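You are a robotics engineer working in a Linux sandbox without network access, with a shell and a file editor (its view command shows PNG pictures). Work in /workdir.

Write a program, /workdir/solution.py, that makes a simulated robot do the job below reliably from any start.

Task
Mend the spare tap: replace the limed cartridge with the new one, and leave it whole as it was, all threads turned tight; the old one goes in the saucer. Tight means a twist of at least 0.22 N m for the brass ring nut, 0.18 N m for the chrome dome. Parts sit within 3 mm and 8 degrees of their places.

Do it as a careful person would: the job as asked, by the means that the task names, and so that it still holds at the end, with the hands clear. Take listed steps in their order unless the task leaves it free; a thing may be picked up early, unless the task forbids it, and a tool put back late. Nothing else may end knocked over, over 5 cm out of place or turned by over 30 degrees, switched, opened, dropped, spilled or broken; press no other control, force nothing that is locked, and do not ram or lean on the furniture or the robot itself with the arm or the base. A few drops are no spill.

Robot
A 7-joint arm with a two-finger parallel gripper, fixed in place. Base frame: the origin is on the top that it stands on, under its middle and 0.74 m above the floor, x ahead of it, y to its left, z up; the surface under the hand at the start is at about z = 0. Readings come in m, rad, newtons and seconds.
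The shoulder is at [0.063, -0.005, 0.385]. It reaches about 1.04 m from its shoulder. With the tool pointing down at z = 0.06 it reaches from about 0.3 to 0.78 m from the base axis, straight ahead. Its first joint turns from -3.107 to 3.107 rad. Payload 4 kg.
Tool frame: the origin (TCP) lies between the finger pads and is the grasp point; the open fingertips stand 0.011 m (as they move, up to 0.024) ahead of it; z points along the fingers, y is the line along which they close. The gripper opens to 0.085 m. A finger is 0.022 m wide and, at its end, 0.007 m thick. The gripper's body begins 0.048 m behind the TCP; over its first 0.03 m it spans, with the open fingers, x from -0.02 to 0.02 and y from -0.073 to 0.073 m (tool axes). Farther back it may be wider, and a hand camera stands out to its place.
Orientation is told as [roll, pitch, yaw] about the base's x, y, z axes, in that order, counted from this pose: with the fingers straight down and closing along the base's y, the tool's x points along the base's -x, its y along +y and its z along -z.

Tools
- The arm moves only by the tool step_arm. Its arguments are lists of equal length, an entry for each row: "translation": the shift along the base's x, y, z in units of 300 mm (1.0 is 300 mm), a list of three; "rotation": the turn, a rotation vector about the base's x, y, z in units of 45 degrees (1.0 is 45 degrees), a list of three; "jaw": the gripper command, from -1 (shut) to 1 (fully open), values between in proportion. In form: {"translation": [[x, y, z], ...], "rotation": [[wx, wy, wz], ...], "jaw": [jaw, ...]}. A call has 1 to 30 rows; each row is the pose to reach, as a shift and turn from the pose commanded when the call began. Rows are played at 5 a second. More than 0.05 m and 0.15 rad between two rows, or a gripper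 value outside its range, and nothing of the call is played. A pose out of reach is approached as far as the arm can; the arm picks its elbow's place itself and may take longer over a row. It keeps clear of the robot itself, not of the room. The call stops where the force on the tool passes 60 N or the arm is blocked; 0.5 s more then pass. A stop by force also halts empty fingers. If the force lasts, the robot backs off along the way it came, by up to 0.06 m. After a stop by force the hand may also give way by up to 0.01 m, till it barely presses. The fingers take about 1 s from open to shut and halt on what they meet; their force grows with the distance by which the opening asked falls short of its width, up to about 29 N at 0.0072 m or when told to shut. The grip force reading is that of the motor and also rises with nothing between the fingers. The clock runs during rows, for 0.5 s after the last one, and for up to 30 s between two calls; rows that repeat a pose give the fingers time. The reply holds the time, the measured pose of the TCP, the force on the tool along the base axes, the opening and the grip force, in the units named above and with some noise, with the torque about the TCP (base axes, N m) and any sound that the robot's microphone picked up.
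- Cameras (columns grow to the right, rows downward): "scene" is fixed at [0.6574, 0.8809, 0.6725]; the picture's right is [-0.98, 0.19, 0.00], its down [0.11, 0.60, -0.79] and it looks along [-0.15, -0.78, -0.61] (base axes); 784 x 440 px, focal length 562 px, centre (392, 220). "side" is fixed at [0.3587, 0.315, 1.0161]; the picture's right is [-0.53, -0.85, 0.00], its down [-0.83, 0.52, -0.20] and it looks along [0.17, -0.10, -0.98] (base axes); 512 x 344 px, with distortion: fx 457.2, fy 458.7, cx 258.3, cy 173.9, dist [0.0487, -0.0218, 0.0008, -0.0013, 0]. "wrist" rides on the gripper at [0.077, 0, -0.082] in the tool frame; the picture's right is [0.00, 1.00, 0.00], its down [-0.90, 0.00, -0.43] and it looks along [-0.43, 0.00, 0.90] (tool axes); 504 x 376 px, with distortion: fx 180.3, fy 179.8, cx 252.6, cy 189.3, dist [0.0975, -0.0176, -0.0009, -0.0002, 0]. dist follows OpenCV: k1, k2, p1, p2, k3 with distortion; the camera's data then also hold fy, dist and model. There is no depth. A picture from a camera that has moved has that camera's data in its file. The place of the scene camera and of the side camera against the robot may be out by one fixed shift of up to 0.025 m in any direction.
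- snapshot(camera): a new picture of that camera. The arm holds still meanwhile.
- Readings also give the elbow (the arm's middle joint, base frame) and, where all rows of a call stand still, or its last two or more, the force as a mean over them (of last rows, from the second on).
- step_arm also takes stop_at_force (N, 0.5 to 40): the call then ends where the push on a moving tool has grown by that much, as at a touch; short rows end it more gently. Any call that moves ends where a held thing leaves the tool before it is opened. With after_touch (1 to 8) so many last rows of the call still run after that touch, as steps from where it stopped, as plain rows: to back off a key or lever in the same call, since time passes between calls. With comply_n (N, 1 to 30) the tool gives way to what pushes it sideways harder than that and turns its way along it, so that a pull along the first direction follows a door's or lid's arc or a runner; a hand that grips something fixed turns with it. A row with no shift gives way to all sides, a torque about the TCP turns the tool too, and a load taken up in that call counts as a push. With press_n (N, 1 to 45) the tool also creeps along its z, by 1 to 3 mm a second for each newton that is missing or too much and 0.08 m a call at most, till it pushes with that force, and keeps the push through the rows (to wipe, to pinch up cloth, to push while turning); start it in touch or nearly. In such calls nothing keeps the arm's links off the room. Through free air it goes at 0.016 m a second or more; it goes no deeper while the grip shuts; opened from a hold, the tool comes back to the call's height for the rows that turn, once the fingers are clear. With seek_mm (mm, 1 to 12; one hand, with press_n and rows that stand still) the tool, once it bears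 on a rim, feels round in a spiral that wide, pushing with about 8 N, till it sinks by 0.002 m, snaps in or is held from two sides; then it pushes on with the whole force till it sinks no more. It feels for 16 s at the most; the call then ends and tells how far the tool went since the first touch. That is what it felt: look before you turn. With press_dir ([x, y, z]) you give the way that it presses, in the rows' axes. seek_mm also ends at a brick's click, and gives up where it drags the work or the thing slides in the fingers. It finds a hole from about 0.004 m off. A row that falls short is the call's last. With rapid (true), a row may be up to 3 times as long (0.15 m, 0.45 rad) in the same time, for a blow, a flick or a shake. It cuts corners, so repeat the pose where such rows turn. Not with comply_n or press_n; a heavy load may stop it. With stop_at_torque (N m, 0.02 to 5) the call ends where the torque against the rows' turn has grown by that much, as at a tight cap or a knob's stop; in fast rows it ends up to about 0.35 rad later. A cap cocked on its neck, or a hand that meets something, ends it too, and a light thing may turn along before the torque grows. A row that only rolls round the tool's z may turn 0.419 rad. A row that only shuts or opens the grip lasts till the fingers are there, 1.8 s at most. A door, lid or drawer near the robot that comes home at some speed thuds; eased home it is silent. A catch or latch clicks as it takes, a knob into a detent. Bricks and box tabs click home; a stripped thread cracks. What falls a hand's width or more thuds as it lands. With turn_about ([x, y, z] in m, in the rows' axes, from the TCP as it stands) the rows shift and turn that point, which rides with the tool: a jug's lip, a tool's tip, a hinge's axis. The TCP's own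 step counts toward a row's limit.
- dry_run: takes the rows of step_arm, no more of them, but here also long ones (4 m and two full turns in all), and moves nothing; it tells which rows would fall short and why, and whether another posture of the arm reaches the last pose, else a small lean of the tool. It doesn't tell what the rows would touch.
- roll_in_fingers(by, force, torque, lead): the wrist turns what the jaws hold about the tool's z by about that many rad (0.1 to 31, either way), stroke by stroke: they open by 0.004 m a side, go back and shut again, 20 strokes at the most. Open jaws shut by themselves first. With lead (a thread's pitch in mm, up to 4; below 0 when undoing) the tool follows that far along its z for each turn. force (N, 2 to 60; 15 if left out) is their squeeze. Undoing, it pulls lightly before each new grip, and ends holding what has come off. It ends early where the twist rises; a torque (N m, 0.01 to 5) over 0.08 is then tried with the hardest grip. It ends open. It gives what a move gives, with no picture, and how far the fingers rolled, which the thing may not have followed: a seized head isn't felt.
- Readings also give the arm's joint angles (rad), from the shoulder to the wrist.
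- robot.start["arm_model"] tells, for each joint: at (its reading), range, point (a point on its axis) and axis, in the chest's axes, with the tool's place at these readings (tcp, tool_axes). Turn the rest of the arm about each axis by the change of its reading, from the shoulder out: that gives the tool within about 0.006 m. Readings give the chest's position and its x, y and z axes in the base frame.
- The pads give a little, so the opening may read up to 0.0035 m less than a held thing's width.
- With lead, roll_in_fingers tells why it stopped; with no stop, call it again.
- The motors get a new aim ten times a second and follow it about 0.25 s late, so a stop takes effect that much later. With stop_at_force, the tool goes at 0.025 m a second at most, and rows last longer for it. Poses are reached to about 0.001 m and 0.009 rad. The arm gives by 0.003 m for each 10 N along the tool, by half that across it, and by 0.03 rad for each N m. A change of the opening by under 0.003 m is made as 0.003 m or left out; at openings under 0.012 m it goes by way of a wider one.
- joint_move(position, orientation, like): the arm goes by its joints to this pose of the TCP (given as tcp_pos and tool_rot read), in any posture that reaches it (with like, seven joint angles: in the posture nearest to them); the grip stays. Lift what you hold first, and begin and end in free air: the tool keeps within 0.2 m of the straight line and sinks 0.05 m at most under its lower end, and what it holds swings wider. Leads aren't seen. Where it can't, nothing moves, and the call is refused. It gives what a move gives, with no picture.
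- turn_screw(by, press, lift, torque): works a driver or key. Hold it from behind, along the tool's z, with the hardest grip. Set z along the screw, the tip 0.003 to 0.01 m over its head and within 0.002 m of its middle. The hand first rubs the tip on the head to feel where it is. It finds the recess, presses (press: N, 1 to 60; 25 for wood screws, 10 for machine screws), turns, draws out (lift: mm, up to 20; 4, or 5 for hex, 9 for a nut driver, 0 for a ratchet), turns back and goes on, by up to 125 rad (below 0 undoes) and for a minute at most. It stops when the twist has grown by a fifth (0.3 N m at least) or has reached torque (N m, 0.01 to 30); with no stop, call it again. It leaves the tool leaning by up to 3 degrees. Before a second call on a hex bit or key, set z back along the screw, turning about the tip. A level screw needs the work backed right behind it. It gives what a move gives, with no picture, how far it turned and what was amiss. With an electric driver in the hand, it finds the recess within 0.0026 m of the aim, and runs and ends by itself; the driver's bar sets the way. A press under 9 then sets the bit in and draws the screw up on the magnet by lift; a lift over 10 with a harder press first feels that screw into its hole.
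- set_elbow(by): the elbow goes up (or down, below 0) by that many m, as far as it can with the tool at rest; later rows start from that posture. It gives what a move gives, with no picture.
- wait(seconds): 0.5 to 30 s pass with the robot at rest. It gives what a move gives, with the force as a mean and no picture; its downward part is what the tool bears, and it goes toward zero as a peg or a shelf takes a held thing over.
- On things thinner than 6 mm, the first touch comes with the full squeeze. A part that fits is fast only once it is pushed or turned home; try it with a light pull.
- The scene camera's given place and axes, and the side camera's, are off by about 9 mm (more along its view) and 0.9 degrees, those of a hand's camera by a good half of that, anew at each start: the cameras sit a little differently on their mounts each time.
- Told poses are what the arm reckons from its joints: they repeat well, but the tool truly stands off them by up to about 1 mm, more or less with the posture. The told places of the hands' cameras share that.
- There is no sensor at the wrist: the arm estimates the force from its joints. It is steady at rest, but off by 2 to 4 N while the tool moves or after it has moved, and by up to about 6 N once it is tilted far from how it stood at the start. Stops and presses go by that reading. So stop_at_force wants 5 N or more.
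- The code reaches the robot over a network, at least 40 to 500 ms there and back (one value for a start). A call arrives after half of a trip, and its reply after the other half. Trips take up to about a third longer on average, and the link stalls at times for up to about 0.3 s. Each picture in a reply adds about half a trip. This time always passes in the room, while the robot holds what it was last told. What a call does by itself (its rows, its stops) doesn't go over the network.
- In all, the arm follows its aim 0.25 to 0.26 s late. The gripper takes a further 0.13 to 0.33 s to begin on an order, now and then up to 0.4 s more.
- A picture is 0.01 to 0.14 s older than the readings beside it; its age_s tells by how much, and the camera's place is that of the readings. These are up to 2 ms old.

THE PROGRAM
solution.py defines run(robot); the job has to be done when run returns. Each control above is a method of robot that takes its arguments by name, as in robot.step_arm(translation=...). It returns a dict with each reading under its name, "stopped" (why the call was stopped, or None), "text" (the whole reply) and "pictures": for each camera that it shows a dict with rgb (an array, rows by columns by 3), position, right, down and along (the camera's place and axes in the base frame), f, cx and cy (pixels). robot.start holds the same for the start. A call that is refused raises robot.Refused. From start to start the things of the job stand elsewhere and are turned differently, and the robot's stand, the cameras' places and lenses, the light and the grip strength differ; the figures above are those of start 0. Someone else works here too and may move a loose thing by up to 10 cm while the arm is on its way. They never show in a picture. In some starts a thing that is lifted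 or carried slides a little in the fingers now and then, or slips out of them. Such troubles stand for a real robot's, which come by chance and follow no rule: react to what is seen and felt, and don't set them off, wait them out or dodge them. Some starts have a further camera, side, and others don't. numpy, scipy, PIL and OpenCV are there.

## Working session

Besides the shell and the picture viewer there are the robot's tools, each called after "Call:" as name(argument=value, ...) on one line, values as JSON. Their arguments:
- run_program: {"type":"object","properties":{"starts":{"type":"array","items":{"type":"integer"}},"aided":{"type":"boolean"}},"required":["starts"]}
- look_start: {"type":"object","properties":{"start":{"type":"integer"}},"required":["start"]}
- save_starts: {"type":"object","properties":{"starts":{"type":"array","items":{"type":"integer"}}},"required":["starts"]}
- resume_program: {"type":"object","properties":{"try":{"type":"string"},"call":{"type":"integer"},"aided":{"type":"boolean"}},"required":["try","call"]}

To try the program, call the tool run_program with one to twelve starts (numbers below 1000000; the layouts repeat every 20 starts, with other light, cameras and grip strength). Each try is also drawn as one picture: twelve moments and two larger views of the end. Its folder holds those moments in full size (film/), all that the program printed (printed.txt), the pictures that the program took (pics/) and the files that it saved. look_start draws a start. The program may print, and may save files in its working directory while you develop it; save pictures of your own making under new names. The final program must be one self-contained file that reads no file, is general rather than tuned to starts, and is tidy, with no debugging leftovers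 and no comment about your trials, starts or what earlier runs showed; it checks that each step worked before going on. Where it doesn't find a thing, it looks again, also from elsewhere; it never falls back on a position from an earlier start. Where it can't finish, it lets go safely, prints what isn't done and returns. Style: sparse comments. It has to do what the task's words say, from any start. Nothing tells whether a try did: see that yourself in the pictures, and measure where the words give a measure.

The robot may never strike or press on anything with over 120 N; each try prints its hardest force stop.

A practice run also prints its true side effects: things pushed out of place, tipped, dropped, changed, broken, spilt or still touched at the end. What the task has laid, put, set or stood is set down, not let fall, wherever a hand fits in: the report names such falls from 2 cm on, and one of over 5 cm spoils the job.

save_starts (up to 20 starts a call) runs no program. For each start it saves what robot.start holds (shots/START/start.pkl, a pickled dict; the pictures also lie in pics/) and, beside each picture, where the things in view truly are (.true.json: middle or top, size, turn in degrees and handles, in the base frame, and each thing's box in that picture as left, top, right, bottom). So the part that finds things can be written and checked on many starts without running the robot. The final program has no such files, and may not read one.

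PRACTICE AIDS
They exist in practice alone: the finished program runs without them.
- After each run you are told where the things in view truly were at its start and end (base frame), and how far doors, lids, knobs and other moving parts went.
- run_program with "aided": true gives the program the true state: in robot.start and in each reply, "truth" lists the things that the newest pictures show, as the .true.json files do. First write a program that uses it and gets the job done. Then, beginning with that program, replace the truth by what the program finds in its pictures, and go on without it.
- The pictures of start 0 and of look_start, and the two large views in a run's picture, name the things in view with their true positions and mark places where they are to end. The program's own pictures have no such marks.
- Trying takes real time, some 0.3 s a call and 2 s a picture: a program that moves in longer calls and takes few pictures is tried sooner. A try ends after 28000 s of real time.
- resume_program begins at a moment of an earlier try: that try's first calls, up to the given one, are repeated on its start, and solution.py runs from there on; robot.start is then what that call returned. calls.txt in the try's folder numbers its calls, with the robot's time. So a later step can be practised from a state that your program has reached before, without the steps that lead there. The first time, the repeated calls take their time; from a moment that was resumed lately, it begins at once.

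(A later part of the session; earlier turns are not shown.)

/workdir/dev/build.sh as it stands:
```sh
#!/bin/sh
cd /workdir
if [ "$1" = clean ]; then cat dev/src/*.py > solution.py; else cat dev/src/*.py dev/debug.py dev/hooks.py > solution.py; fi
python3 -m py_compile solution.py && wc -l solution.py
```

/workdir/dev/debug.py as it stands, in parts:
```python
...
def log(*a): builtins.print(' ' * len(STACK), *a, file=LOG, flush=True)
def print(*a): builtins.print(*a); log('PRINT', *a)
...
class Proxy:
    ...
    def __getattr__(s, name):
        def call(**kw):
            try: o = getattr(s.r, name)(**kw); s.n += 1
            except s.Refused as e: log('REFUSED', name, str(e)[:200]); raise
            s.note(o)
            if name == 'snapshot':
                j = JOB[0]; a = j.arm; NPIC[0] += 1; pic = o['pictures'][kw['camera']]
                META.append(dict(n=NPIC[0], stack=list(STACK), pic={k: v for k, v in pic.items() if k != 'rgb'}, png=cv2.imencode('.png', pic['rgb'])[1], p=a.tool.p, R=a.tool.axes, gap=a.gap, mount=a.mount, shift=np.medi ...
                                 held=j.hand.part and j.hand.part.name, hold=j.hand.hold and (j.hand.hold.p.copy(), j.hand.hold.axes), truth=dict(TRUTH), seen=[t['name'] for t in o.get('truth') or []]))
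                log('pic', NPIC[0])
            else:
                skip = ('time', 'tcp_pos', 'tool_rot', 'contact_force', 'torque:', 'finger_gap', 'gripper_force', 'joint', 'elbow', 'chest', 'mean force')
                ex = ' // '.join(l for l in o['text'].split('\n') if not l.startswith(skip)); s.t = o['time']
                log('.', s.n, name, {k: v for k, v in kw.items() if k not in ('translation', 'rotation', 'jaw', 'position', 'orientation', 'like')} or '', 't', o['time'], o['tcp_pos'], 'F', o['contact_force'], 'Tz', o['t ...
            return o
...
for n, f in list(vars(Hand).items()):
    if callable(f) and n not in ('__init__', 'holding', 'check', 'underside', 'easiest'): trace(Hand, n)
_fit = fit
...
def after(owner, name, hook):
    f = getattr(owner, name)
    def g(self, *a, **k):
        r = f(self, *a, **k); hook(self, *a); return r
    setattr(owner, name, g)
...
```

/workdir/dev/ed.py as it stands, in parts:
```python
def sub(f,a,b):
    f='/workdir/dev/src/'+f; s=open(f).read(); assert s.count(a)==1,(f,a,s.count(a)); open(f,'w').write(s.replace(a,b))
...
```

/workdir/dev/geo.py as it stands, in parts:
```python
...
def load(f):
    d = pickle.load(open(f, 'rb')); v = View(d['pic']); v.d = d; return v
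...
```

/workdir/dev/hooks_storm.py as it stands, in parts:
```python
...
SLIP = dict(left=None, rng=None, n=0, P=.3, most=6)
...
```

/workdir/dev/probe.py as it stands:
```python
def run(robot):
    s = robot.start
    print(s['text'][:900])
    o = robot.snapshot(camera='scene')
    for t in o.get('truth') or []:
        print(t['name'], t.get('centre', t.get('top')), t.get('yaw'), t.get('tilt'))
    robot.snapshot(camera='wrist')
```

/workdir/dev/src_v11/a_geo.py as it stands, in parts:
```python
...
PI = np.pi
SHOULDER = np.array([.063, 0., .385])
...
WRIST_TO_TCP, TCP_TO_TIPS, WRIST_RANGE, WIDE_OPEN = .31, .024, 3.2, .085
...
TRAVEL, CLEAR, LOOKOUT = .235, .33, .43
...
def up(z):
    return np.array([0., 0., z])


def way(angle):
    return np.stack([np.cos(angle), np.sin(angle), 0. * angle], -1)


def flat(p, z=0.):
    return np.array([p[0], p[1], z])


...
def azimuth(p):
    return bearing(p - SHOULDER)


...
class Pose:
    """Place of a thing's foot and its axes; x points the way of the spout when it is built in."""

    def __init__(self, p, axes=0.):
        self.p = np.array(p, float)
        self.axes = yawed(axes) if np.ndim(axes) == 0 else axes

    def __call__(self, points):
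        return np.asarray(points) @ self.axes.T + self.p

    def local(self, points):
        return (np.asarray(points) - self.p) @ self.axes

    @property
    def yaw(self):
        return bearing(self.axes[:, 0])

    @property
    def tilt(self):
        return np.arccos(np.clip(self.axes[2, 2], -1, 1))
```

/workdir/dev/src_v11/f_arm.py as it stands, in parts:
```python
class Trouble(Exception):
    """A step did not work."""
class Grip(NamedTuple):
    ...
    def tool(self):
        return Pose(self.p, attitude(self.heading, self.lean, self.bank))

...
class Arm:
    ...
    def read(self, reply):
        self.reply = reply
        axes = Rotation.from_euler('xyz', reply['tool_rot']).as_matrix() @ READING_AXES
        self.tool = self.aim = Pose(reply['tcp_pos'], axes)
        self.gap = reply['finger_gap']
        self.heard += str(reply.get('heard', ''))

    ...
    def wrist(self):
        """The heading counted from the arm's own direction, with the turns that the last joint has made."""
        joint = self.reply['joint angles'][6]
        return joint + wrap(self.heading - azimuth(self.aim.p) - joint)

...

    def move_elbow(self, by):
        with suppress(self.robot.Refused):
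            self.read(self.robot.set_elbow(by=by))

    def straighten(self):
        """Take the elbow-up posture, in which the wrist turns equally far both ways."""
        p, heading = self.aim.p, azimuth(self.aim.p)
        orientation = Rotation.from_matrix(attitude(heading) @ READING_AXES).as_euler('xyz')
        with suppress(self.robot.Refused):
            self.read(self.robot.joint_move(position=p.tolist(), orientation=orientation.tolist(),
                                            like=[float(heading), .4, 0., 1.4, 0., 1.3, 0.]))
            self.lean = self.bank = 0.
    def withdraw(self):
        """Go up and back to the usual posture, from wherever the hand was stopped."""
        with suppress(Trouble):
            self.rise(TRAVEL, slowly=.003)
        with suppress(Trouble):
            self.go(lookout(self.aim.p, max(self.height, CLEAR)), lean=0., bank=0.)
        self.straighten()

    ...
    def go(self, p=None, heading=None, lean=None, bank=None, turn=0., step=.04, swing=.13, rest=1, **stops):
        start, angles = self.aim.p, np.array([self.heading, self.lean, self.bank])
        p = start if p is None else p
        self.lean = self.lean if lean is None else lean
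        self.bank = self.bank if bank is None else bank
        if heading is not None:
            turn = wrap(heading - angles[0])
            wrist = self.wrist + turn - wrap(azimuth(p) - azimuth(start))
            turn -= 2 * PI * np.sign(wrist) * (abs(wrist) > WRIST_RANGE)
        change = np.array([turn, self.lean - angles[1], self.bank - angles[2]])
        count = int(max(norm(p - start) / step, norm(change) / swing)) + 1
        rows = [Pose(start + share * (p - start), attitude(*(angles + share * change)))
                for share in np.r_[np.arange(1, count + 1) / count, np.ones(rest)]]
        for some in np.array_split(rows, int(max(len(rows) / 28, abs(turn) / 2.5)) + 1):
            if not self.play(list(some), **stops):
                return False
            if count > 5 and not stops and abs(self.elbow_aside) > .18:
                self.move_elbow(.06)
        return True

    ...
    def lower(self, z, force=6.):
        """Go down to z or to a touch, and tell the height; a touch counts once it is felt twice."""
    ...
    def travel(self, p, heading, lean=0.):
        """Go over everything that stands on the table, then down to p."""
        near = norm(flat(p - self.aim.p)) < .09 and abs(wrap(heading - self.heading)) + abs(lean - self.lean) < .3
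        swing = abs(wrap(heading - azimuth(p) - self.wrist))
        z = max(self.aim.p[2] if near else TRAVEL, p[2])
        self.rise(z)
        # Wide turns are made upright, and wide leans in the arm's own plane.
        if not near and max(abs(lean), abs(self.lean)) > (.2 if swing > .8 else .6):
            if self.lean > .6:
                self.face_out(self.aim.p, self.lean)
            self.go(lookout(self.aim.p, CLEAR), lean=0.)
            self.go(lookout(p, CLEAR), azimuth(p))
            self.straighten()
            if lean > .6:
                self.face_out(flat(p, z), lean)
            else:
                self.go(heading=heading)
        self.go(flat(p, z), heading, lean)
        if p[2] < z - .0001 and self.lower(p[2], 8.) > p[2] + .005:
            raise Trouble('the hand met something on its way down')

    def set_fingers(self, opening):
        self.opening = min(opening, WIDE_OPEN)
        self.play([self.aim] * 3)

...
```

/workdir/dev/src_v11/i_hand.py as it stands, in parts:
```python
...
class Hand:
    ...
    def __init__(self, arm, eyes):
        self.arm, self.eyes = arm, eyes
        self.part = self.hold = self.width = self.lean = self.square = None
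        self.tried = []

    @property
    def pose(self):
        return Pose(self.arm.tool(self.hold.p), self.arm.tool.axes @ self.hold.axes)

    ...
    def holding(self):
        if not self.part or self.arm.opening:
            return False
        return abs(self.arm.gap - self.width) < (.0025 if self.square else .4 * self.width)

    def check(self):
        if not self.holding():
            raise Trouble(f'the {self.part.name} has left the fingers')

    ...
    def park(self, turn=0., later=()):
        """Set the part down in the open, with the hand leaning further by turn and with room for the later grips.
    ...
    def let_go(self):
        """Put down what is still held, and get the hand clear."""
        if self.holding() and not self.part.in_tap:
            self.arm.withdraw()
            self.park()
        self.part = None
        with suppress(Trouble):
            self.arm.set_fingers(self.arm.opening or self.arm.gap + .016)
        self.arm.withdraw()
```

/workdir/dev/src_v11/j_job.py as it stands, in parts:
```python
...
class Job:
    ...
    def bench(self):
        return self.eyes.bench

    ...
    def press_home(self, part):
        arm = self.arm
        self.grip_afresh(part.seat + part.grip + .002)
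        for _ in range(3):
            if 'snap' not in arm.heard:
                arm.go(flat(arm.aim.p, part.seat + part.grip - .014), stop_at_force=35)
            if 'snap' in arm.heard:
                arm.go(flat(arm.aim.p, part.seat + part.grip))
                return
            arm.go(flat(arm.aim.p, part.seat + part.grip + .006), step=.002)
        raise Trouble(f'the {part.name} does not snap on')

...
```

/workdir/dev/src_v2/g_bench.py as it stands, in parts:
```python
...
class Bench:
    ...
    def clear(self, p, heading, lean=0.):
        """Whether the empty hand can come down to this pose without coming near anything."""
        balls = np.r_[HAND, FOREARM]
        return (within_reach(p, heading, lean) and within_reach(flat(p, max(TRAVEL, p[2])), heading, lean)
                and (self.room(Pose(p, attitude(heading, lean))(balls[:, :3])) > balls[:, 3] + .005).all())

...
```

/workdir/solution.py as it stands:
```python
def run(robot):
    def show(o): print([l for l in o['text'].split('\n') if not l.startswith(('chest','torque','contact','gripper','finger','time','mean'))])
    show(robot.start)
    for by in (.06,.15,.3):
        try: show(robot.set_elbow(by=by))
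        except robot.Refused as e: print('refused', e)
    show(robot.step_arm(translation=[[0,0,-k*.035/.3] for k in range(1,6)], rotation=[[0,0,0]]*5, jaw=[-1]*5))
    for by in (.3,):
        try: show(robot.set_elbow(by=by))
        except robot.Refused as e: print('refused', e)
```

View /tmp/a.png

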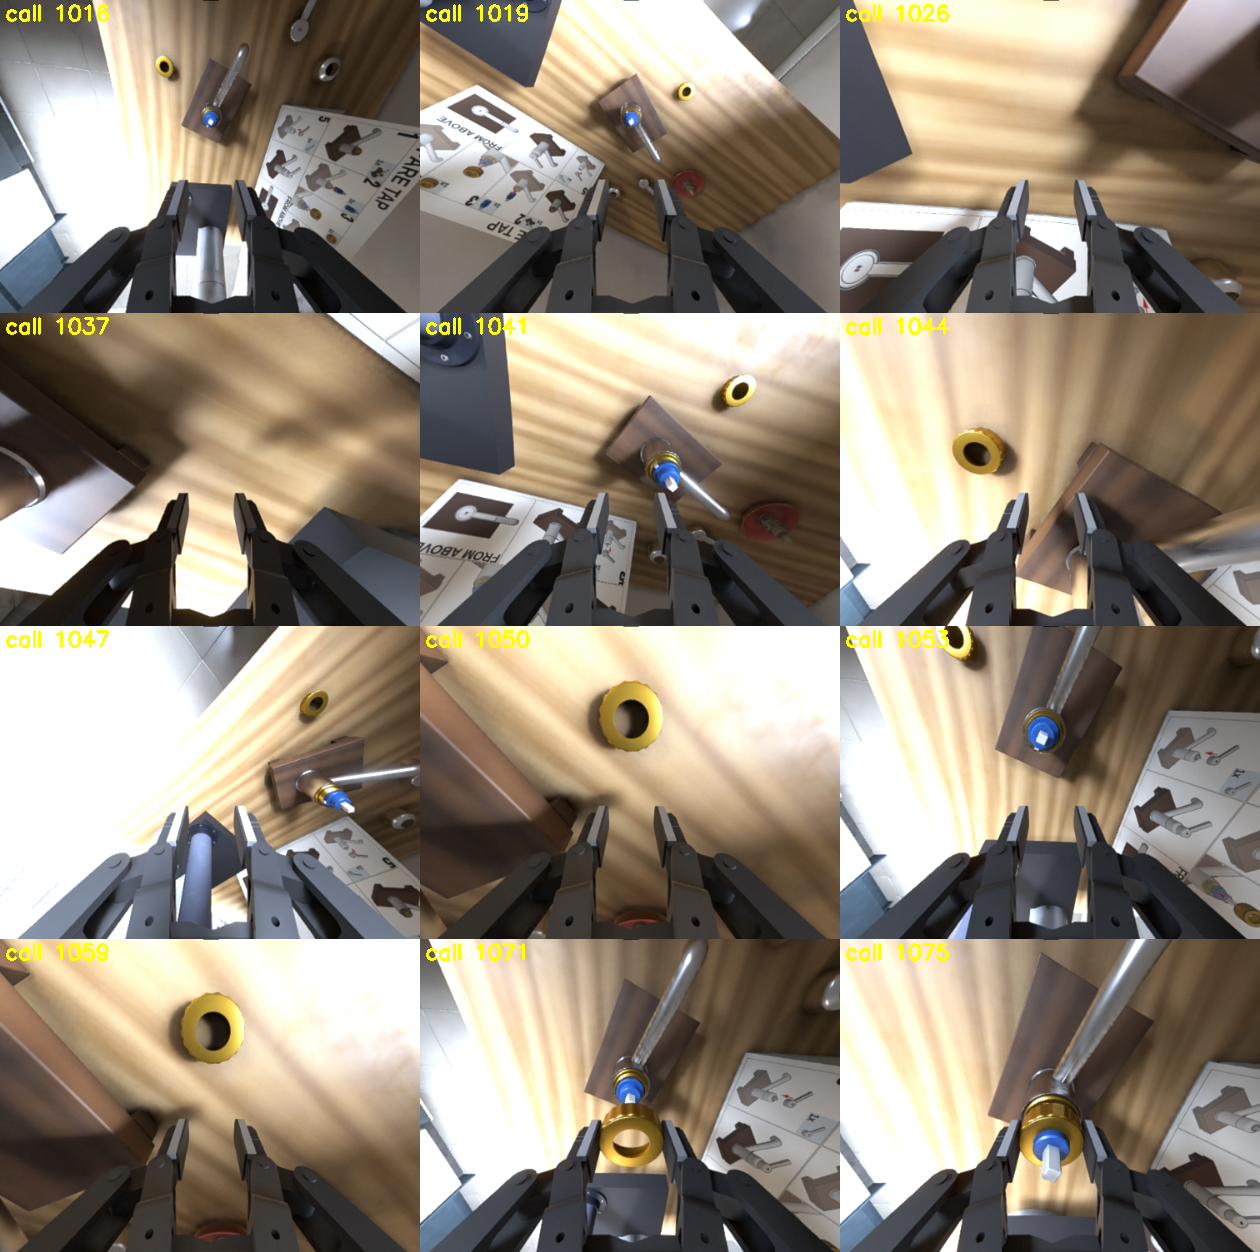

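Call:
resume_program(try="056_start2025", call=521, aided=true)

```text
start 2025: the program ran to its end; ended at 1475 s after 5 calls; force stops 0; side effects: none; picture: runs/065_start2025/film.png
truly, at the start (base frame, m): spare tap body middle [0.05, 0.497, 0.067], turned -113.0 degrees; new cartridge middle [0.131, 0.251, 0.033], turned -73.0 degrees; chrome dome middle [0.032, 0.454, 0.137], turned -113.0 degrees; chrome lever middle [0.046, 0.488, 0.173], turned -113.0 degrees; scrap top [0.139, 0.793, 0.005], turned -55.0 degrees
truly, at the end (base frame, m): spare tap body middle [0.05, 0.497, 0.067], turned -113.0 degrees; new cartridge middle [0.022, 0.308, 0.017], turned -135.0 degrees; brass ring nut middle [-0.098, 0.555, 0.01], turned 150.0 degrees; chrome dome middle [0.333, 0.576, 0.019], turned -117.0 degrees; chrome lever middle [0.239, 0.687, 0.016], turned -106.0 degrees; limed cartridge middle [0.138, 0.793, 0.038], turned -96.0 degrees; scrap top [0.139, 0.793, 0.005], turned -55.0 degrees; saucer middle [0.139, 0.793, 0.011], turned -55.0 degrees; spare tap leaflet middle [0.334, 0.27, 0.133], turned -93.0 degrees
['tcp_pos: [0.1785, 0.5929, 0.2355]', 'tool_rot: [0.005, 0.798, -0.145]', 'joint angles: [0.654, 1.463, -1.52, 0.915, 0.663, 1.482, 1.452]', 'elbow: [0.3982, 0.2452, 0.437]', "joints allow a turn about the tool's z of: [5.061, -1.745]", 'stops so far: 1']
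['tcp_pos: [0.1786, 0.5931, 0.2356]', 'tool_rot: [0.005, 0.796, -0.145]', 'joint angles: [0.679, 1.325, -1.175, 0.916, 0.323, 1.4, 1.618]', 'elbow: [0.3819, 0.2478, 0.4931]', 'stops so far: 1']
['tcp_pos: [0.1783, 0.5927, 0.2355]', 'tool_rot: [0.002, 0.796, -0.146]', 'joint angles: [0.92, 1.094, -0.284, 0.932, -0.496, 1.447, 2.047]', 'elbow: [0.2911, 0.2929, 0.5789]', 'out of reach, approached as far as the arm can: row 1', 'stops so far: 1']
['tcp_pos: [0.1784, 0.5926, 0.2355]', 'tool_rot: [0.002, 0.796, -0.146]', 'joint angles: [0.986, 1.077, -0.103, 0.937, -0.641, 1.492, 2.117]', 'elbow: [0.2689, 0.3059, 0.5851]', 'out of reach, approached as far as the arm can: row 1', 'stops so far: 1']
['tcp_pos: [0.1792, 0.5929, 0.0602]', 'tool_rot: [0.0, 0.798, -0.147]', 'joint angles: [0.995, 1.358, -0.08, 0.899, -0.668, 1.316, 2.288]', 'elbow: [0.2879, 0.3419, 0.4742]', "joints allow a turn about the tool's z of: [5.411, -1.396]", 'stops so far: 1']
['tcp_pos: [0.1791, 0.5929, 0.0605]', 'tool_rot: [0.002, 0.796, -0.147]', 'joint angles: [0.997, 1.356, -0.08, 0.902, -0.668, 1.314, 2.288]', 'elbow: [0.288, 0.342, 0.4751]', 'out of reach, approached as far as the arm can: row 1', 'stops so far: 1']
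```

```bash
cd /workdir && cp dev/probe.py solution.py; grep -l "hardest press" runs/*/log.txt | head -30; for f in $(grep -l "hardest press" runs/*/log.txt); do echo $f $(grep -o "hardest press[^/]*" $f | tail -1); done; ls runs/*/log.txt | wc -l; cat dev/src/a_geo.py | sed -n 1,45p
```

```text
runs/027_start45/log.txt
runs/029_start45/log.txt
runs/030_start45/log.txt
runs/027_start45/log.txt hardest press of base, trunk or arm so far: 65 N
runs/029_start45/log.txt hardest press of base, trunk or arm so far: 69 N
runs/030_start45/log.txt hardest press of base, trunk or arm so far: 40 N
209
"""Swap the cartridge of the spare tap: lever, dome and nut come off, and go back on tight."""
import itertools
from contextlib import suppress
from typing import NamedTuple

import cv2
import numpy as np
from scipy.optimize import least_squares
from scipy.spatial.transform import Rotation

PI = np.pi
SHOULDER = np.array([.063, 0., .385])
CAMERA_IN_TOOL = np.array([.077, 0., -.082])
CAMERA_AXES = Rotation.from_matrix([[0, -.903, -.43], [1, 0, 0], [0, -.43, .903]]).as_matrix()
HAND_ROW = 222
WRIST_TO_TCP, TCP_TO_TIPS, WRIST_RANGE, WIDE_OPEN = .31, .024, 3.2, .085
BODY_BALLS = np.array([[.077, 0, -.082, .035], [0, 0, -.07, .03], [0, 0, -.12, .045], [0, 0, -.2, .055],
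                       [0, 0, -.31, .08], [.056, .028, -.16, .026], [.056, -.028, -.16, .026], [-.043, 0, -.105, .025]])
TRAVEL, CLEAR, LOOKOUT = .235, .33, .43
READING_AXES = np.diag([-1., 1., -1.])
POINTING_DOWN = np.diag([1., -1., -1.])


def up(z):
    return np.array([0., 0., z])


def way(angle):
    return np.stack([np.cos(angle), np.sin(angle), 0. * angle], -1)


def flat(p, z=0.):
    return np.array([p[0], p[1], z])


def wrap(angle):
    return (angle + PI) % (2 * PI) - PI


def norm(v):
    return np.linalg.norm(v, axis=-1)


def bearing(v):
    return np.arctan2(v[..., 1], v[..., 0])
```

Call:
resume_program(try="056_start2025", call=996, aided=true)

```text
start 2025: the program ran to its end; ended at 3021 s after 2 calls; force stops 0; side effects: none; picture: runs/066_start2025/film.png
truly, at the start (base frame, m): spare tap body middle [0.05, 0.497, 0.067], turned -113.0 degrees; new cartridge middle [0.131, 0.251, 0.033], turned -73.0 degrees; chrome dome middle [0.032, 0.454, 0.137], turned -113.0 degrees; chrome lever middle [0.046, 0.488, 0.173], turned -113.0 degrees; scrap top [0.139, 0.793, 0.005], turned -55.0 degrees
truly, at the end (base frame, m): spare tap body middle [0.05, 0.497, 0.067], turned -113.0 degrees; new cartridge middle [0.022, 0.308, 0.017], turned -135.0 degrees; brass ring nut middle [-0.106, 0.582, 0.01], turned 148.0 degrees; chrome dome middle [0.333, 0.576, 0.019], turned -117.0 degrees; chrome lever middle [0.239, 0.687, 0.016], turned -106.0 degrees; limed cartridge middle [0.138, 0.793, 0.038], turned -96.0 degrees; scrap top [0.139, 0.793, 0.005], turned -55.0 degrees; saucer middle [0.139, 0.793, 0.011], turned -55.0 degrees
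time: 3019.7
tcp_pos: [-0.0923, 0.5724, 0.1119]
tool_rot: [-0.002, -0.004, -2.845]
contact_force: [0.9, -0.2, 0.3]
mean force: [0.9, -0.19, 0.23]
torque: [0.0, 0.21, -0.21]
finger_gap: 0.0369
gripper_force: 0.0
joint angles: [2.009, 0.993, 0.361, 1.29, -0.386, 0.925, -1.269]
elbow: [-0.0849, 0.323, 0.6119]
joints allow a turn about the tool's z of: [2.094, -5.236]
chest position: [0.0001, 0.0001, 0.3848]
chest axes: [[1.0, 0.0, 0.0], [0.0, 1.0, 0.0], [0.0, 0.0, 1.0]]
hardest press of base, trunk or arm so far: 69 N
stops so far: 14
spare tap body [0.05, 0.497, 0.067] -113.0 0
new cartridge [0.022, 0.308, 0.017] -135.0 90
brass ring nut [-0.106, 0.582, 0.01] 148.0 0
chrome dome [0.333, 0.576, 0.019] -117.0 0
chrome lever [0.239, 0.687, 0.016] -106.0 0
limed cartridge [0.138, 0.793, 0.038] -96.0 0
scrap [0.139, 0.793, 0.005] -55.0 None
saucer [0.139, 0.793, 0.011] -55.0 0
```

```bash
cd /workdir && python3 - <<'EOF'
import json,glob,os
import cv2,numpy as np
calls=[l.split() for l in open('runs/056_start2025/calls.txt')]
snaps=[int(c[0]) for c in calls if c[-1]=='snapshot']
fs=sorted(glob.glob('runs/056_start2025/pics/*wrist.png'), key=lambda f:int(os.path.basename(f).split('_')[0]))[1:]
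m=dict(zip(snaps,fs))
for n in snaps:
    j=json.load(open(m[n].replace('.png','.json')))
    im=cv2.imread(m[n]); hsv=cv2.cvtColor(im,cv2.COLOR_BGR2HSV)
    R=np.array([j['right'],j['down'],j['along']]); p=np.array(j['position'])
    K=np.array([[j['f'],0,j['cx']],[0,j.get('fy',j['f']),j['cy']],[0,0,1]])
    c=R@(np.array([-.098,.56,.012])-p)
    if c[2]<.05: continue
    uv=cv2.projectPoints(c[None],np.zeros(3),np.zeros(3),K,np.array(j['dist']))[0].ravel()
    if not(20<uv[0]<484 and 20<uv[1]<215): continue
    mask=((hsv[...,1]>150)&(hsv[...,0]>17)&(hsv[...,0]<32)).astype(np.uint8)
    yy,xx=np.nonzero(mask); k=np.hypot(xx-uv[0],yy-uv[1])<.05/c[2]*j['f']
    if k.sum()<20: continue
    q=np.array([[xx[k].mean(),yy[k].mean()]])
    d=np.r_[cv2.undistortPoints(q[None],K,np.array(j['dist'])).ravel(),1]@R
    print(n,(p+d*(.012-p[2])/d[2]).round(3)[:2],'dist %.2f'%c[2],end=' | ')
EOF
```

```text
235 [-0.1    0.549] dist 0.13 | 280 [-0.09   0.547] dist 0.32 | 284 [-0.093  0.555] dist 0.23 | 288 [-0.1    0.552] dist 0.25 | 293 [-0.096  0.557] dist 0.43 | 296 [-0.098  0.546] dist 0.46 | 299 [-0.09   0.546] dist 0.56 | 385 [-0.09   0.547] dist 0.32 | 389 [-0.091  0.555] dist 0.24 | 393 [-0.1    0.553] dist 0.25 | 398 [-0.096  0.557] dist 0.43 | 401 [-0.097  0.547] dist 0.46 | 404 [-0.089  0.546] dist 0.55 | 407 [-0.098  0.555] dist 0.28 | 410 [-0.097  0.556] dist 0.41 | 413 [-0.102  0.553] dist 0.21 | 570 [-0.09   0.548] dist 0.32 | 574 [-0.093  0.555] dist 0.23 | 578 [-0.1    0.553] dist 0.25 | 583 [-0.096  0.556] dist 0.43 | 586 [-0.098  0.547] dist 0.47 | 589 [-0.089  0.546] dist 0.55 | 663 [-0.096  0.558] dist 0.21 | 725 [-0.09   0.547] dist 0.32 | 729 [-0.093  0.555] dist 0.23 | 733 [-0.1    0.553] dist 0.25 | 752 [-0.09   0.547] dist 0.32 | 756 [-0.091  0.554] dist 0.24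 | 760 [-0.1    0.553] dist 0.25 | 774 [-0.096  0.556] dist 0.43 | 776 [-0.097  0.547] dist 0.46 | 779 [-0.089  0.545] dist 0.56 | 817 [-0.095  0.556] dist 0.43 | 819 [-0.097  0.547] dist 0.46 | 822 [-0.089  0.545] dist 0.55 | 967 [-0.094  0.552] dist 0.24 | 984 [-0.1    0.549] dist 0.13 | 1003 [-0.093  0.551] dist 0.32 | 1007 [-0.095  0.559] dist 0.24 | 1011 [-0.103  0.558] dist 0.25 | 1016 [-0.099  0.56 ] dist 0.43 | 1019 [-0.1    0.551] dist 0.46 | 1022 [-0.093  0.549] dist 0.56 | 1041 [-0.101  0.559] dist 0.29 | 1044 [-0.106  0.557] dist 0.17 | 1047 [-0.102  0.562] dist 0.35 | 1050 [-0.103  0.552] dist 0.13 | 1059 [-0.103  0.552] dist 0.13 | 
```

```bash
cd /workdir && cp dev/final_v11.py solution.py && python3 - <<'EOF'
exec(open('dev/ed.py').read())
sub('a_geo.py', "TRAVEL, CLEAR, LOOKOUT = .235, .33, .43\n", "TRAVEL, CLEAR, LOOKOUT, LOW_ELBOW = .235, .33, .43, .58\n")
sub('f_arm.py', '''    @property
    def elbow_aside(self):
        return (self.reply['elbow'] - SHOULDER) @ way(azimuth(self.tool(up(-WRIST_TO_TCP))) + PI / 2)

    def move_elbow(self, by):
        with suppress(self.robot.Refused):
            self.read(self.robot.set_elbow(by=by))
''', '''    def move_elbow(self, by):
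        with suppress(self.robot.Refused):
            self.read(self.robot.set_elbow(by=by))

    def mind_elbow(self):
        """Keep the elbow from swinging out wide, or down towards the things on the table."""
        elbow = self.reply['elbow']
        aside = (elbow - SHOULDER) @ way(azimuth(self.tool(up(-WRIST_TO_TCP))) + PI / 2)
        if abs(aside) > (.06 if elbow[2] < LOW_ELBOW else .18):
            self.move_elbow(float(max(LOW_ELBOW - elbow[2], .06)))
''')
sub('f_arm.py', '''            if count > 5 and not stops and abs(self.elbow_aside) > .18:
                self.move_elbow(.06)
''', '''            if count > 5 and not stops:
                self.mind_elbow()
''')
sub('f_arm.py', '''        self.go(flat(p, z), heading, lean)
        if p[2]''', '''        self.go(flat(p, z), heading, lean)
        if self.reply['elbow'][2] < LOW_ELBOW:
            self.mind_elbow()
        if p[2]''')
sub('i_hand.py', '''        self.part = self.hold = self.width = self.lean = self.square = None
        self.tried = []
''', '''        self.part = self.hold = self.width = self.square = None
        self.lean, self.tried = 0., []
''')
sub('i_hand.py', '''    def check(self):
''', '''    def carrying(self):
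        """Whether a loose part hangs in the fingers, however it has shifted in them."""
        return self.part and not self.part.in_tap and not self.arm.opening and self.arm.gap > .002

    def check(self):
''')
sub('i_hand.py', '''        """Put down what is still held, and get the hand clear."""
        if self.holding() and not self.part.in_tap:
            self.arm.withdraw()
            self.park()
        self.part = None
        with suppress(Trouble):
            self.arm.set_fingers(self.arm.opening or self.arm.gap + .016)
        self.arm.withdraw()
''', '''        """Put down what is still held, at another place or with the hand upright, and get the hand clear."""
        arm = self.arm
        for turn in (0., 0., -self.lean, -self.lean):
            if self.carrying():
                self.eyes.bench.shunned.append(flat(self.pose.p))
                self.square, self.width = self.square and self.holding(), arm.gap
                with suppress(Trouble, arm.robot.Refused):
                    arm.withdraw()
                    self.park(turn)
        with suppress(Trouble):
            if self.carrying():
                arm.lower(TCP_TO_TIPS)
        self.part = None
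        with suppress(Trouble):
            arm.set_fingers(arm.opening or arm.gap + .016)
        arm.withdraw()
''')
sub('j_job.py', '''            for _ in range(3):
                with suppress(Trouble, self.arm.robot.Refused):
                    self.hand.let_go()
                    break
''', '''            with suppress(self.arm.robot.Refused):
                self.hand.let_go()
''')
EOF
cat dev/hooks_storm.py; sed -i "s/not in ('__init__', 'holding', 'check'/not in ('__init__', 'holding', 'carrying', 'check'/; s/'el %.2f' % (np.subtract/'ez %.2f' % o['elbow'][2], 'el %.2f' % (np.subtract/" dev/debug.py; grep -n "ez %" dev/debug.py | cut -c1-60; sed -n 1,140p dev/src/b_shape.py
```

```text
before(Hand, 'let_go', extra_look('recover'))
# --- emulated slips all through the job
SLIP = dict(left=None, rng=None, n=0, P=.3, most=6)
def arm_slip(hand):
    if SLIP['rng'] is None: SLIP['rng'] = np.random.default_rng(int(hand.arm.robot.start['pictures']['wrist']['rgb'].sum()) + SEED)
    r = SLIP['rng']
    high = hand.arm.height > .1
    SLIP['left'] = r.uniform(.0 if high else .1, .45 if high else .65) if r.random() < SLIP['P'] and SLIP['n'] < SLIP['most'] else None
before(Hand, 'lift', arm_slip)
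_play = Arm.play
def play(self, rows, **stops):
    hand = JOB[0].hand
    if SLIP['left'] is not None and hand.part and not hand.part.in_tap and not stops and self.opening == 0:
        cum = np.cumsum(norm(np.diff([self.aim.p] + [r.p for r in rows], axis=0)))
        k = int(np.searchsorted(cum, SLIP['left']))
        if k < len(rows) and k < 27:
            SLIP['left'] = None; SLIP['n'] += 1
            rows = (list(rows) + [rows[-1]] * 3)[:k + 3]
            shifts, turns = self.offsets(rows)
            self.read(self.robot.step_arm(translation=(shifts / .3).tolist(), rotation=(turns / (PI / 4)).tolist(), jaw=[-1.] * k + [float(2 * (hand.width + .016) / .085 - 1)] * 3))
            _play(self, [self.aim] * 4)
            _, self.bank, pitch = Rotation.from_matrix(self.aim.axes @ POINTING_DOWN).as_euler('ZXY'); self.lean = -pitch
            raise Trouble('SLIP ' + hand.part.name)
        SLIP['left'] -= cum[-1]
    return _play(self, rows, **stops)
Arm.play = play
SEED = 0
_print = print
def print(*a):
    if 'SLIP' in str(a) or 'left the tool' in str(a): log('PRINT', *a)
    else: _print(*[str(x)[:90] for x in a])
40:                log('.', s.n, name, {k: v for k, v in kw.
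class Lathe:
    """A turned solid, from its section: (radius, height) in mm and whether that corner shows as a line."""

    def __init__(self, *corners):
        section = np.array(corners)[:, :2] / 1000
        ahead = np.roll(section, -1, 0) - section
        normals = np.stack([ahead[:, 1], -ahead[:, 0]], 1) / norm(ahead)[:, None]
        angles = np.arange(48) * PI / 24

        def spin(pair, offset=0.):
            return pair[0] * way(angles + offset) + up(pair[1])

        rows = []
        for i, corner in enumerate(section):
            if corner[0] > 0:
                rows.append((spin(corner), way(angles + PI / 2), spin(normals[i - 1]), spin(normals[i]), corners[i][2]))
            count = int(np.ceil(norm(ahead[i]) / .003)) if normals[i, 0] > .3 else 0
            for k in range(count):
                rows.append((spin(corner + ahead[i] * (k + .5) / count), spin(ahead[i] / norm(ahead[i])),
                             spin(normals[i], -PI / 48), spin(normals[i], PI / 48), 0))
        self.edges = [np.concatenate([np.broadcast_to(row[k], (48, 3)) for row in rows]) for k in range(5)]
        mask = cv2.fillPoly(np.zeros((900, 400), np.uint8), [np.round(section * 4000).astype(np.int32)], 1)
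        self.mask = cv2.erode(mask, np.ones((5, 5), np.uint8)) > 0

    def holds(self, points):
        row = np.clip(points[..., 2] * 4000, 0, 899).astype(int)
        column = np.clip(norm(points[..., :2]) * 4000, 0, 399).astype(int)
        return self.mask[row, column] & (points[..., 2] > .0005)


class Bar:
    """A box, from its middle and half sizes in mm; its x end is raised by the angle rise."""

    def __init__(self, middle, half, rise=0., pitch=.003):
        self.pose = Pose(np.array(middle) / 1000, turned([0., -rise, 0.]))
        self.half = np.array(half) / 1000
        rows = []
        for i, a, b in itertools.product(range(3), (-1, 1), (-1, 1)):
            along, first, second = (self.pose.axes[:, (i + k) % 3] for k in range(3))
            middle = self.pose.p + a * first * self.half[(i + 1) % 3] + b * second * self.half[(i + 2) % 3]
            count = max(1, int(2 * self.half[i] / pitch))
            for k in range(count):
                point = middle + along * self.half[i] * ((2 * k + 1) / count - 1)
                rows.append((point, along, a * first, b * second, np.ones(3)))
        self.edges = list(np.array(rows).transpose(1, 0, 2))

    def holds(self, points):
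        return (abs(self.pose.local(points)) < self.half - .0005).all(-1)


class Shape:
    def __init__(self, *solids):
        self.solids = solids
        self.points, self.tangents, self.left, self.right, sharp = (
            np.concatenate([solid.edges[k] for solid in solids]) for k in range(5))
        self.sharp = sharp[:, 0] > 0
        self.middle = up(self.points[:, 2].max() / 2)

    def lowest(self, pose):
        return pose(self.points)[:, 2].min()

    def resting(self, p, axes):
        """The pose with these axes in which the shape has its middle over p and rests at p's height."""
        return Pose(p - flat(axes @ self.middle, self.lowest(Pose(np.zeros(3), axes))), axes)

    def outline(self, eye):
        """Points and directions of the edges that show from the place eye (in the shape's frame)."""
        sight = eye - self.points
        sight /= norm(sight)[:, None]
        left, right = (sight * self.left).sum(1) > 0, (sight * self.right).sum(1) > 0
        shown = np.flatnonzero((left != right) | (self.sharp & left))
        path = self.points[shown, None] + sight[shown, None] * np.arange(0, .06, .001)[:, None]
        shown = shown[~np.any([solid.holds(path).any(1) for solid in self.solids], 0)]
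        return self.points[shown], self.tangents[shown]


class Part:
    """Heights count from the foot: waist is that of its widest round, grip that of the TCP when it is built in.

    seat is the height of the foot in the tap, width the opening at the grip, and rests are the ways it can lie.
    """

    def __init__(self, name, shape, rests, radius, height, waist, seat, grip, width, pitch=0.):
        self.name, self.shape, self.rests = name, shape, [np.eye(3)] + rests
        self.radius, self.height, self.waist = radius, height, waist
        self.seat, self.grip, self.width, self.pitch = seat, grip, width, pitch
        self.has_handle, self.is_cartridge, self.is_new = name == 'lever', 'cartridge' in name, 'new' in name
        self.in_tap, self.stands = not self.is_new, self.is_new
        self.pose, self.misses, self.threaded = None, 0, 0.


LEVER_SEAT, MARK_HEIGHT = .157, .025
LEVER_HUB = Shape(Lathe((0, 0, 0), (20.5, 0, 1), (20.5, 22, 1), (0, 25, 0)))


def make_parts():
    lever = Shape(*LEVER_HUB.solids, Bar((54.5, 0, 23), (37.5, 7.5, 3), .13))
    dome = Shape(Lathe((24.5, 0, 1), (26.5, 0, 1), (26.5, 24, 0), (26, 30, 1), (14.8, 37.75, 1), (14.8, 37, 0),
                       (24.5, 27, 0)))
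    nut = Shape(Lathe((21, 0, 1), (23.25, 0, 1), (23, 19.5, 1), (13, 19.5, 1), (13, 17, 0), (21, 17, 0)))
    body = Lathe((0, 0, 0), (17, 0, 1), (17, 34.75, 1), (12.25, 34.75, 0), (12.25, 49.75, 1), (0, 49.75, 0))
    cartridge = Shape(body, Bar((0, 0, 57.75), (4.4, 4.4, 8)), Bar((-18.5, 0, 21), (2, 2.5, 9)))
    lying, upturned = turned([0, PI / 2, 0]), turned([0, PI, 0])
    on_side = [turned([0, .14, 0]) @ turned([side, 0, 0]) for side in (PI / 2, -PI / 2)]
    on_flank = [lying @ yawed(roll) for roll in (2.1, PI, -2.1)]
    return (Part('lever', lever, [turned([0, PI + .07, 0]), *on_side], .021, .025, .012, LEVER_SEAT, .024, .042),
            Part('dome', dome, [lying, upturned], .0265, .038, .015, .118, .027, .053, .0015),
            Part('nut', nut, [lying, upturned], .024, .0195, .01, .124, .0235, .0475, .0015),
            Part('old cartridge', cartridge, on_flank, .0175, .066, .02, .106, .074, .009),
            Part('new cartridge', cartridge, on_flank, .0175, .066, .02, .106, .074, .009))


BOARD = Shape(Bar((0, 0, 46.5), (95, 65, 1), pitch=.005))
SAUCER = Shape(Lathe((0, 0, 0), (40, 0, 0), (61, 22, 1), (40, 5, 0), (0, 5, 0)))
```

```bash
cd /workdir && cp dev/hooks_storm.py dev/hooks_block.py && cat >> dev/hooks_block.py <<'EOF'
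# --- emulated blocked parking
BLOCK = dict(run=0, n=0)
def maybe_block(hand, *a):
    if 'park' not in ' '.join(STACK) or SLIP['rng'] is None: return
    r = SLIP['rng']
    if not BLOCK['run'] and BLOCK['n'] < 3 and 'let_go' not in ' '.join(STACK) and r.random() < (.5 if hand.lean else .15):
        BLOCK['run'] = int(r.choice([1, 3, 3, 5], p=[.3, .3, .3, .1])); BLOCK['n'] += 1
    if BLOCK['run']:
        BLOCK['run'] -= 1
        log('PRINT', 'BLOCK', hand.part.name, hand.lean)
        raise Trouble('BLOCK ' + hand.part.name)
after(Hand, 'bring', maybe_block)
SLIP['most'] = 3; SLIP['P'] = .35
EOF
cp dev/hooks_block.py dev/hooks.py && dev/build.sh
```

```text
1802 solution.py
```

Call:
run_program(starts=[105,125,145,102,107,111,114,118], aided=true)

```text
start 105: the program ran to its end; ended at 3643 s after 1297 calls; force stops 0; side effects: none; picture: runs/067_start105/film.png
truly, at the start (base frame, m): spare tap body middle [0.051, 0.497, 0.067], turned -113.0 degrees; new cartridge middle [0.131, 0.251, 0.033], turned -73.0 degrees; chrome dome middle [0.032, 0.454, 0.137], turned -113.0 degrees; chrome lever middle [0.046, 0.488, 0.173], turned -113.0 degrees; scrap top [0.139, 0.793, 0.005], turned -55.0 degrees; spare tap leaflet middle [0.335, 0.27, 0.133], turned -93.0 degrees
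truly, at the end (base frame, m): spare tap body middle [0.05, 0.497, 0.067], turned -113.0 degrees; new cartridge middle [0.031, 0.454, 0.139], turned -113.0 degrees; brass ring nut middle [0.032, 0.454, 0.133], turned -90.0 degrees; chrome dome middle [0.387, 0.424, 0.03], turned -160.0 degrees; chrome lever middle [0.222, 0.63, 0.016], turned -105.0 degrees; limed cartridge middle [0.14, 0.792, 0.038], turned -95.0 degrees; scrap top [0.139, 0.793, 0.005], turned -55.0 degrees; spare tap leaflet middle [0.335, 0.27, 0.133], turned -93.0 degrees
fit the dome: the dome was not found
fit the dome: the dome was not found
fit the dome: the dome was not found
fit the dome: the dome was not found
Not done: fit the dome; fit the lever; see that the old cartridge is still in the saucer
t 3642.8 calls 1267 pics 244

start 125: the program ran to its end; ended at 1268 s after 526 calls; force stops 0; side effects: none; picture: runs/067_start125/film.png
truly, at the start (base frame, m): spare tap body middle [0.05, 0.497, 0.067], turned -113.0 degrees; new cartridge middle [0.131, 0.251, 0.033], turned -73.0 degrees; chrome dome middle [0.032, 0.454, 0.137], turned -113.0 degrees; chrome lever middle [0.046, 0.488, 0.173], turned -113.0 degrees; scrap top [0.139, 0.793, 0.005], turned -55.0 degrees
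truly, at the end (base frame, m): spare tap body middle [0.05, 0.497, 0.067], turned -113.0 degrees; new cartridge middle [0.031, 0.453, 0.139], turned -113.0 degrees; chrome dome middle [0.032, 0.454, 0.137], turned -178.0 degrees; chrome lever middle [0.046, 0.488, 0.173], turned -113.0 degrees; limed cartridge middle [0.137, 0.79, 0.038], turned -95.0 degrees; scrap top [0.139, 0.793, 0.005], turned -55.0 degrees; saucer middle [0.139, 0.793, 0.011], turned -55.0 degrees
Done.
t 1268.1 calls 522 pics 70

start 145: the program ran to its end; ended at 2902 s after 995 calls; force stops 0; side effects: tp lever was dropped, not set down; tp nut was dropped, not set down; picture: runs/067_start145/film.png
truly, at the start (base frame, m): spare tap body middle [0.05, 0.497, 0.067], turned -113.0 degrees; new cartridge middle [0.131, 0.251, 0.033], turned -73.0 degrees; chrome dome middle [0.032, 0.454, 0.137], turned -113.0 degrees; chrome lever middle [0.046, 0.488, 0.173], turned -113.0 degrees; scrap top [0.139, 0.793, 0.005], turned -55.0 degrees; spare tap leaflet middle [0.334, 0.27, 0.133], turned -93.0 degrees
truly, at the end (base frame, m): spare tap body middle [0.05, 0.497, 0.067], turned -113.0 degrees; new cartridge middle [0.031, 0.453, 0.139], turned -113.0 degrees; chrome dome middle [0.032, 0.454, 0.137], turned -94.0 degrees; chrome lever middle [0.046, 0.488, 0.173], turned -113.0 degrees; limed cartridge middle [0.14, 0.79, 0.038], turned -96.0 degrees; scrap top [0.139, 0.793, 0.005], turned -55.0 degrees; saucer middle [0.139, 0.793, 0.011], turned -55.0 degrees
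take off the lever: BLOCK lever
take off the dome: BLOCK dome
fit the nut: BLOCK nut
fit the nut: the fingers did not find the nut
Done.
t 2901.7 calls 970 pics 129

start 102: the program ran to its end; ended at 2233 s after 856 calls; force stops 0; side effects: none; picture: runs/067_start102/film.png
truly, at the start (base frame, m): spare tap body middle [0.61, 0.098, 0.067], turned -137.0 degrees; new cartridge middle [0.432, 0.038, 0.033], turned -129.0 degrees; chrome dome middle [0.576, 0.066, 0.137], turned -137.0 degrees; chrome lever middle [0.602, 0.091, 0.173], turned -137.0 degrees; scrap top [0.809, 0.334, 0.005], turned -114.0 degrees; spare tap leaflet middle [0.634, -0.165, 0.133], turned -134.0 degrees
truly, at the end (base frame, m): spare tap body middle [0.61, 0.098, 0.067], turned -137.0 degrees; new cartridge middle [0.575, 0.065, 0.139], turned -137.0 degrees; chrome dome middle [0.576, 0.066, 0.137], turned -112.0 degrees; chrome lever middle [0.602, 0.091, 0.173], turned -137.0 degrees; limed cartridge middle [0.812, 0.334, 0.038], turned -156.0 degrees; scrap top [0.809, 0.334, 0.005], turned -114.0 degrees; saucer middle [0.809, 0.334, 0.011], turned -114.0 degrees
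take off the dome: BLOCK dome
fit the lever: BLOCK lever
Done.
t 2232.8 calls 856 pics 121

start 107: the program ran to its end; ended at 3009 s after 1051 calls; force stops 0; side effects: tp nut was dropped, not set down; picture: runs/067_start107/film.png
truly, at the start (base frame, m): spare tap body middle [0.494, 0.279, 0.067], turned -122.0 degrees; new cartridge middle [0.389, 0.064, 0.033], turned -137.0 degrees; chrome dome middle [0.47, 0.239, 0.137], turned -122.0 degrees; chrome lever middle [0.489, 0.27, 0.173], turned -122.0 degrees; scrap top [0.774, 0.367, 0.005], turned -159.0 degrees; spare tap leaflet middle [0.569, -0.067, 0.133], turned -129.0 degrees
truly, at the end (base frame, m): spare tap body middle [0.494, 0.279, 0.067], turned -121.0 degrees; new cartridge middle [0.47, 0.237, 0.139], turned -121.0 degrees; chrome dome middle [0.47, 0.239, 0.137], turned -101.0 degrees; chrome lever middle [0.488, 0.27, 0.173], turned -121.0 degrees; limed cartridge middle [0.775, 0.368, 0.038], turned -63.0 degrees; scrap top [0.774, 0.367, 0.005], turned -159.0 degrees; saucer middle [0.774, 0.367, 0.011], turned -159.0 degrees; spare tap leaflet middle [0.569, -0.067, 0.133], turned -129.0 degrees
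take off the nut: BLOCK nut
put the old cartridge in the saucer: the old cartridge was not found
put the old cartridge in the saucer: BLOCK old cartridge
Done.
t 3009.2 calls 1051 pics 156

start 111: the program ran to its end; ended at 3041 s after 1004 calls; force stops 0; side effects: none; picture: runs/067_start111/film.png
truly, at the start (base frame, m): spare tap body middle [0.519, 0.233, 0.067], turned -123.0 degrees; new cartridge middle [0.357, 0.097, 0.033], turned -123.0 degrees; chrome dome middle [0.493, 0.194, 0.137], turned -123.0 degrees; chrome lever middle [0.513, 0.225, 0.173], turned -123.0 degrees; scrap top [0.721, 0.369, 0.005], turned -153.0 degrees; spare tap leaflet middle [0.597, -0.045, 0.133], turned -129.0 degrees
truly, at the end (base frame, m): spare tap body middle [0.519, 0.234, 0.067], turned -123.0 degrees; new cartridge middle [0.493, 0.194, 0.139], turned -123.0 degrees; chrome dome middle [0.493, 0.194, 0.137], turned -57.0 degrees; chrome lever middle [0.513, 0.225, 0.173], turned -123.0 degrees; limed cartridge middle [0.719, 0.367, 0.038], turned -151.0 degrees; scrap top [0.721, 0.369, 0.005], turned -153.0 degrees; saucer middle [0.721, 0.369, 0.011], turned -153.0 degrees; spare tap leaflet middle [0.597, -0.045, 0.133], turned -129.0 degrees
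take off the dome: BLOCK dome
fit the lever: BLOCK lever
Done.
t 3040.9 calls 1004 pics 148

start 114: the program ran to its end; ended at 1726 s after 856 calls; force stops 0; side effects: tp new was dropped, not set down; tp nut was dropped, not set down; tp worn was dropped, not set down; picture: runs/067_start114/film.png
truly, at the start (base frame, m): spare tap body middle [0.566, 0.317, 0.067], turned -151.0 degrees; new cartridge middle [0.406, 0.143, 0.033], turned -154.0 degrees; chrome dome middle [0.525, 0.294, 0.137], turned -151.0 degrees; chrome lever middle [0.557, 0.311, 0.173], turned -151.0 degrees; scrap top [0.737, 0.523, 0.005], turned -160.0 degrees; spare tap leaflet middle [0.658, 0.031, 0.133], turned -141.0 degrees
truly, at the end (base frame, m): spare tap body middle [0.566, 0.317, 0.067], turned -151.0 degrees; new cartridge middle [0.418, 0.246, 0.017], turned -146.0 degrees; brass ring nut middle [0.375, 0.401, 0.01], turned -175.0 degrees; chrome dome middle [0.335, 0.283, 0.019], turned 39.0 degrees; chrome lever middle [0.469, 0.461, 0.016], turned -131.0 degrees; limed cartridge middle [0.737, 0.526, 0.038], turned 128.0 degrees; scrap top [0.737, 0.523, 0.005], turned -160.0 degrees; spare tap leaflet middle [0.658, 0.031, 0.133], turned -141.0 degrees
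put the old cartridge in the saucer: BLOCK old cartridge
fit the new cartridge: the tap was not found again
fit the new cartridge: the tap was not found again
fit the new cartridge: the tap was not found again
fit the new cartridge: the tap was not found again
fit the new cartridge: the tap was not found again
fit the new cartridge: the tap was not found again
fit the new cartridge: the tap was not found again
fit the new cartridge: the tap was not found again
fit the new cartridge: the tap was not found again
fit the new cartridge: the tap was not found again
fit the new cartridge: the tap was not found again
fit the new cartridge: the tap was not found again
fit the new cartridge: the tap was not found again
fit the new cartridge: the tap was not found again
Not done: fit the new cartridge; fit the nut; fit the dome; fit the lever; see that the old cartridg
t 1726.3 calls 856 pics 223

start 118: the program ran to its end; ended at 1814 s after 667 calls; force stops 0; side effects: none; picture: runs/067_start118/film.png
truly, at the start (base frame, m): spare tap body middle [0.479, 0.162, 0.067], turned -143.0 degrees; new cartridge middle [0.376, -0.02, 0.033], turned -127.0 degrees; chrome dome middle [0.441, 0.134, 0.137], turned -143.0 degrees; chrome lever middle [0.47, 0.155, 0.173], turned -143.0 degrees; scrap top [0.722, 0.337, 0.005], turned -161.0 degrees
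truly, at the end (base frame, m): spare tap body middle [0.479, 0.161, 0.067], turned -143.0 degrees; new cartridge middle [0.44, 0.133, 0.139], turned -144.0 degrees; chrome dome middle [0.441, 0.134, 0.137], turned -145.0 degrees; chrome lever middle [0.47, 0.155, 0.173], turned -143.0 degrees; limed cartridge middle [0.719, 0.335, 0.038], turned -153.0 degrees; scrap top [0.722, 0.337, 0.005], turned -161.0 degrees; saucer middle [0.722, 0.337, 0.011], turned -161.0 degrees
take off the lever: BLOCK lever
take off the nut: BLOCK nut
Done.
t 1814.3 calls 667 pics 92
```

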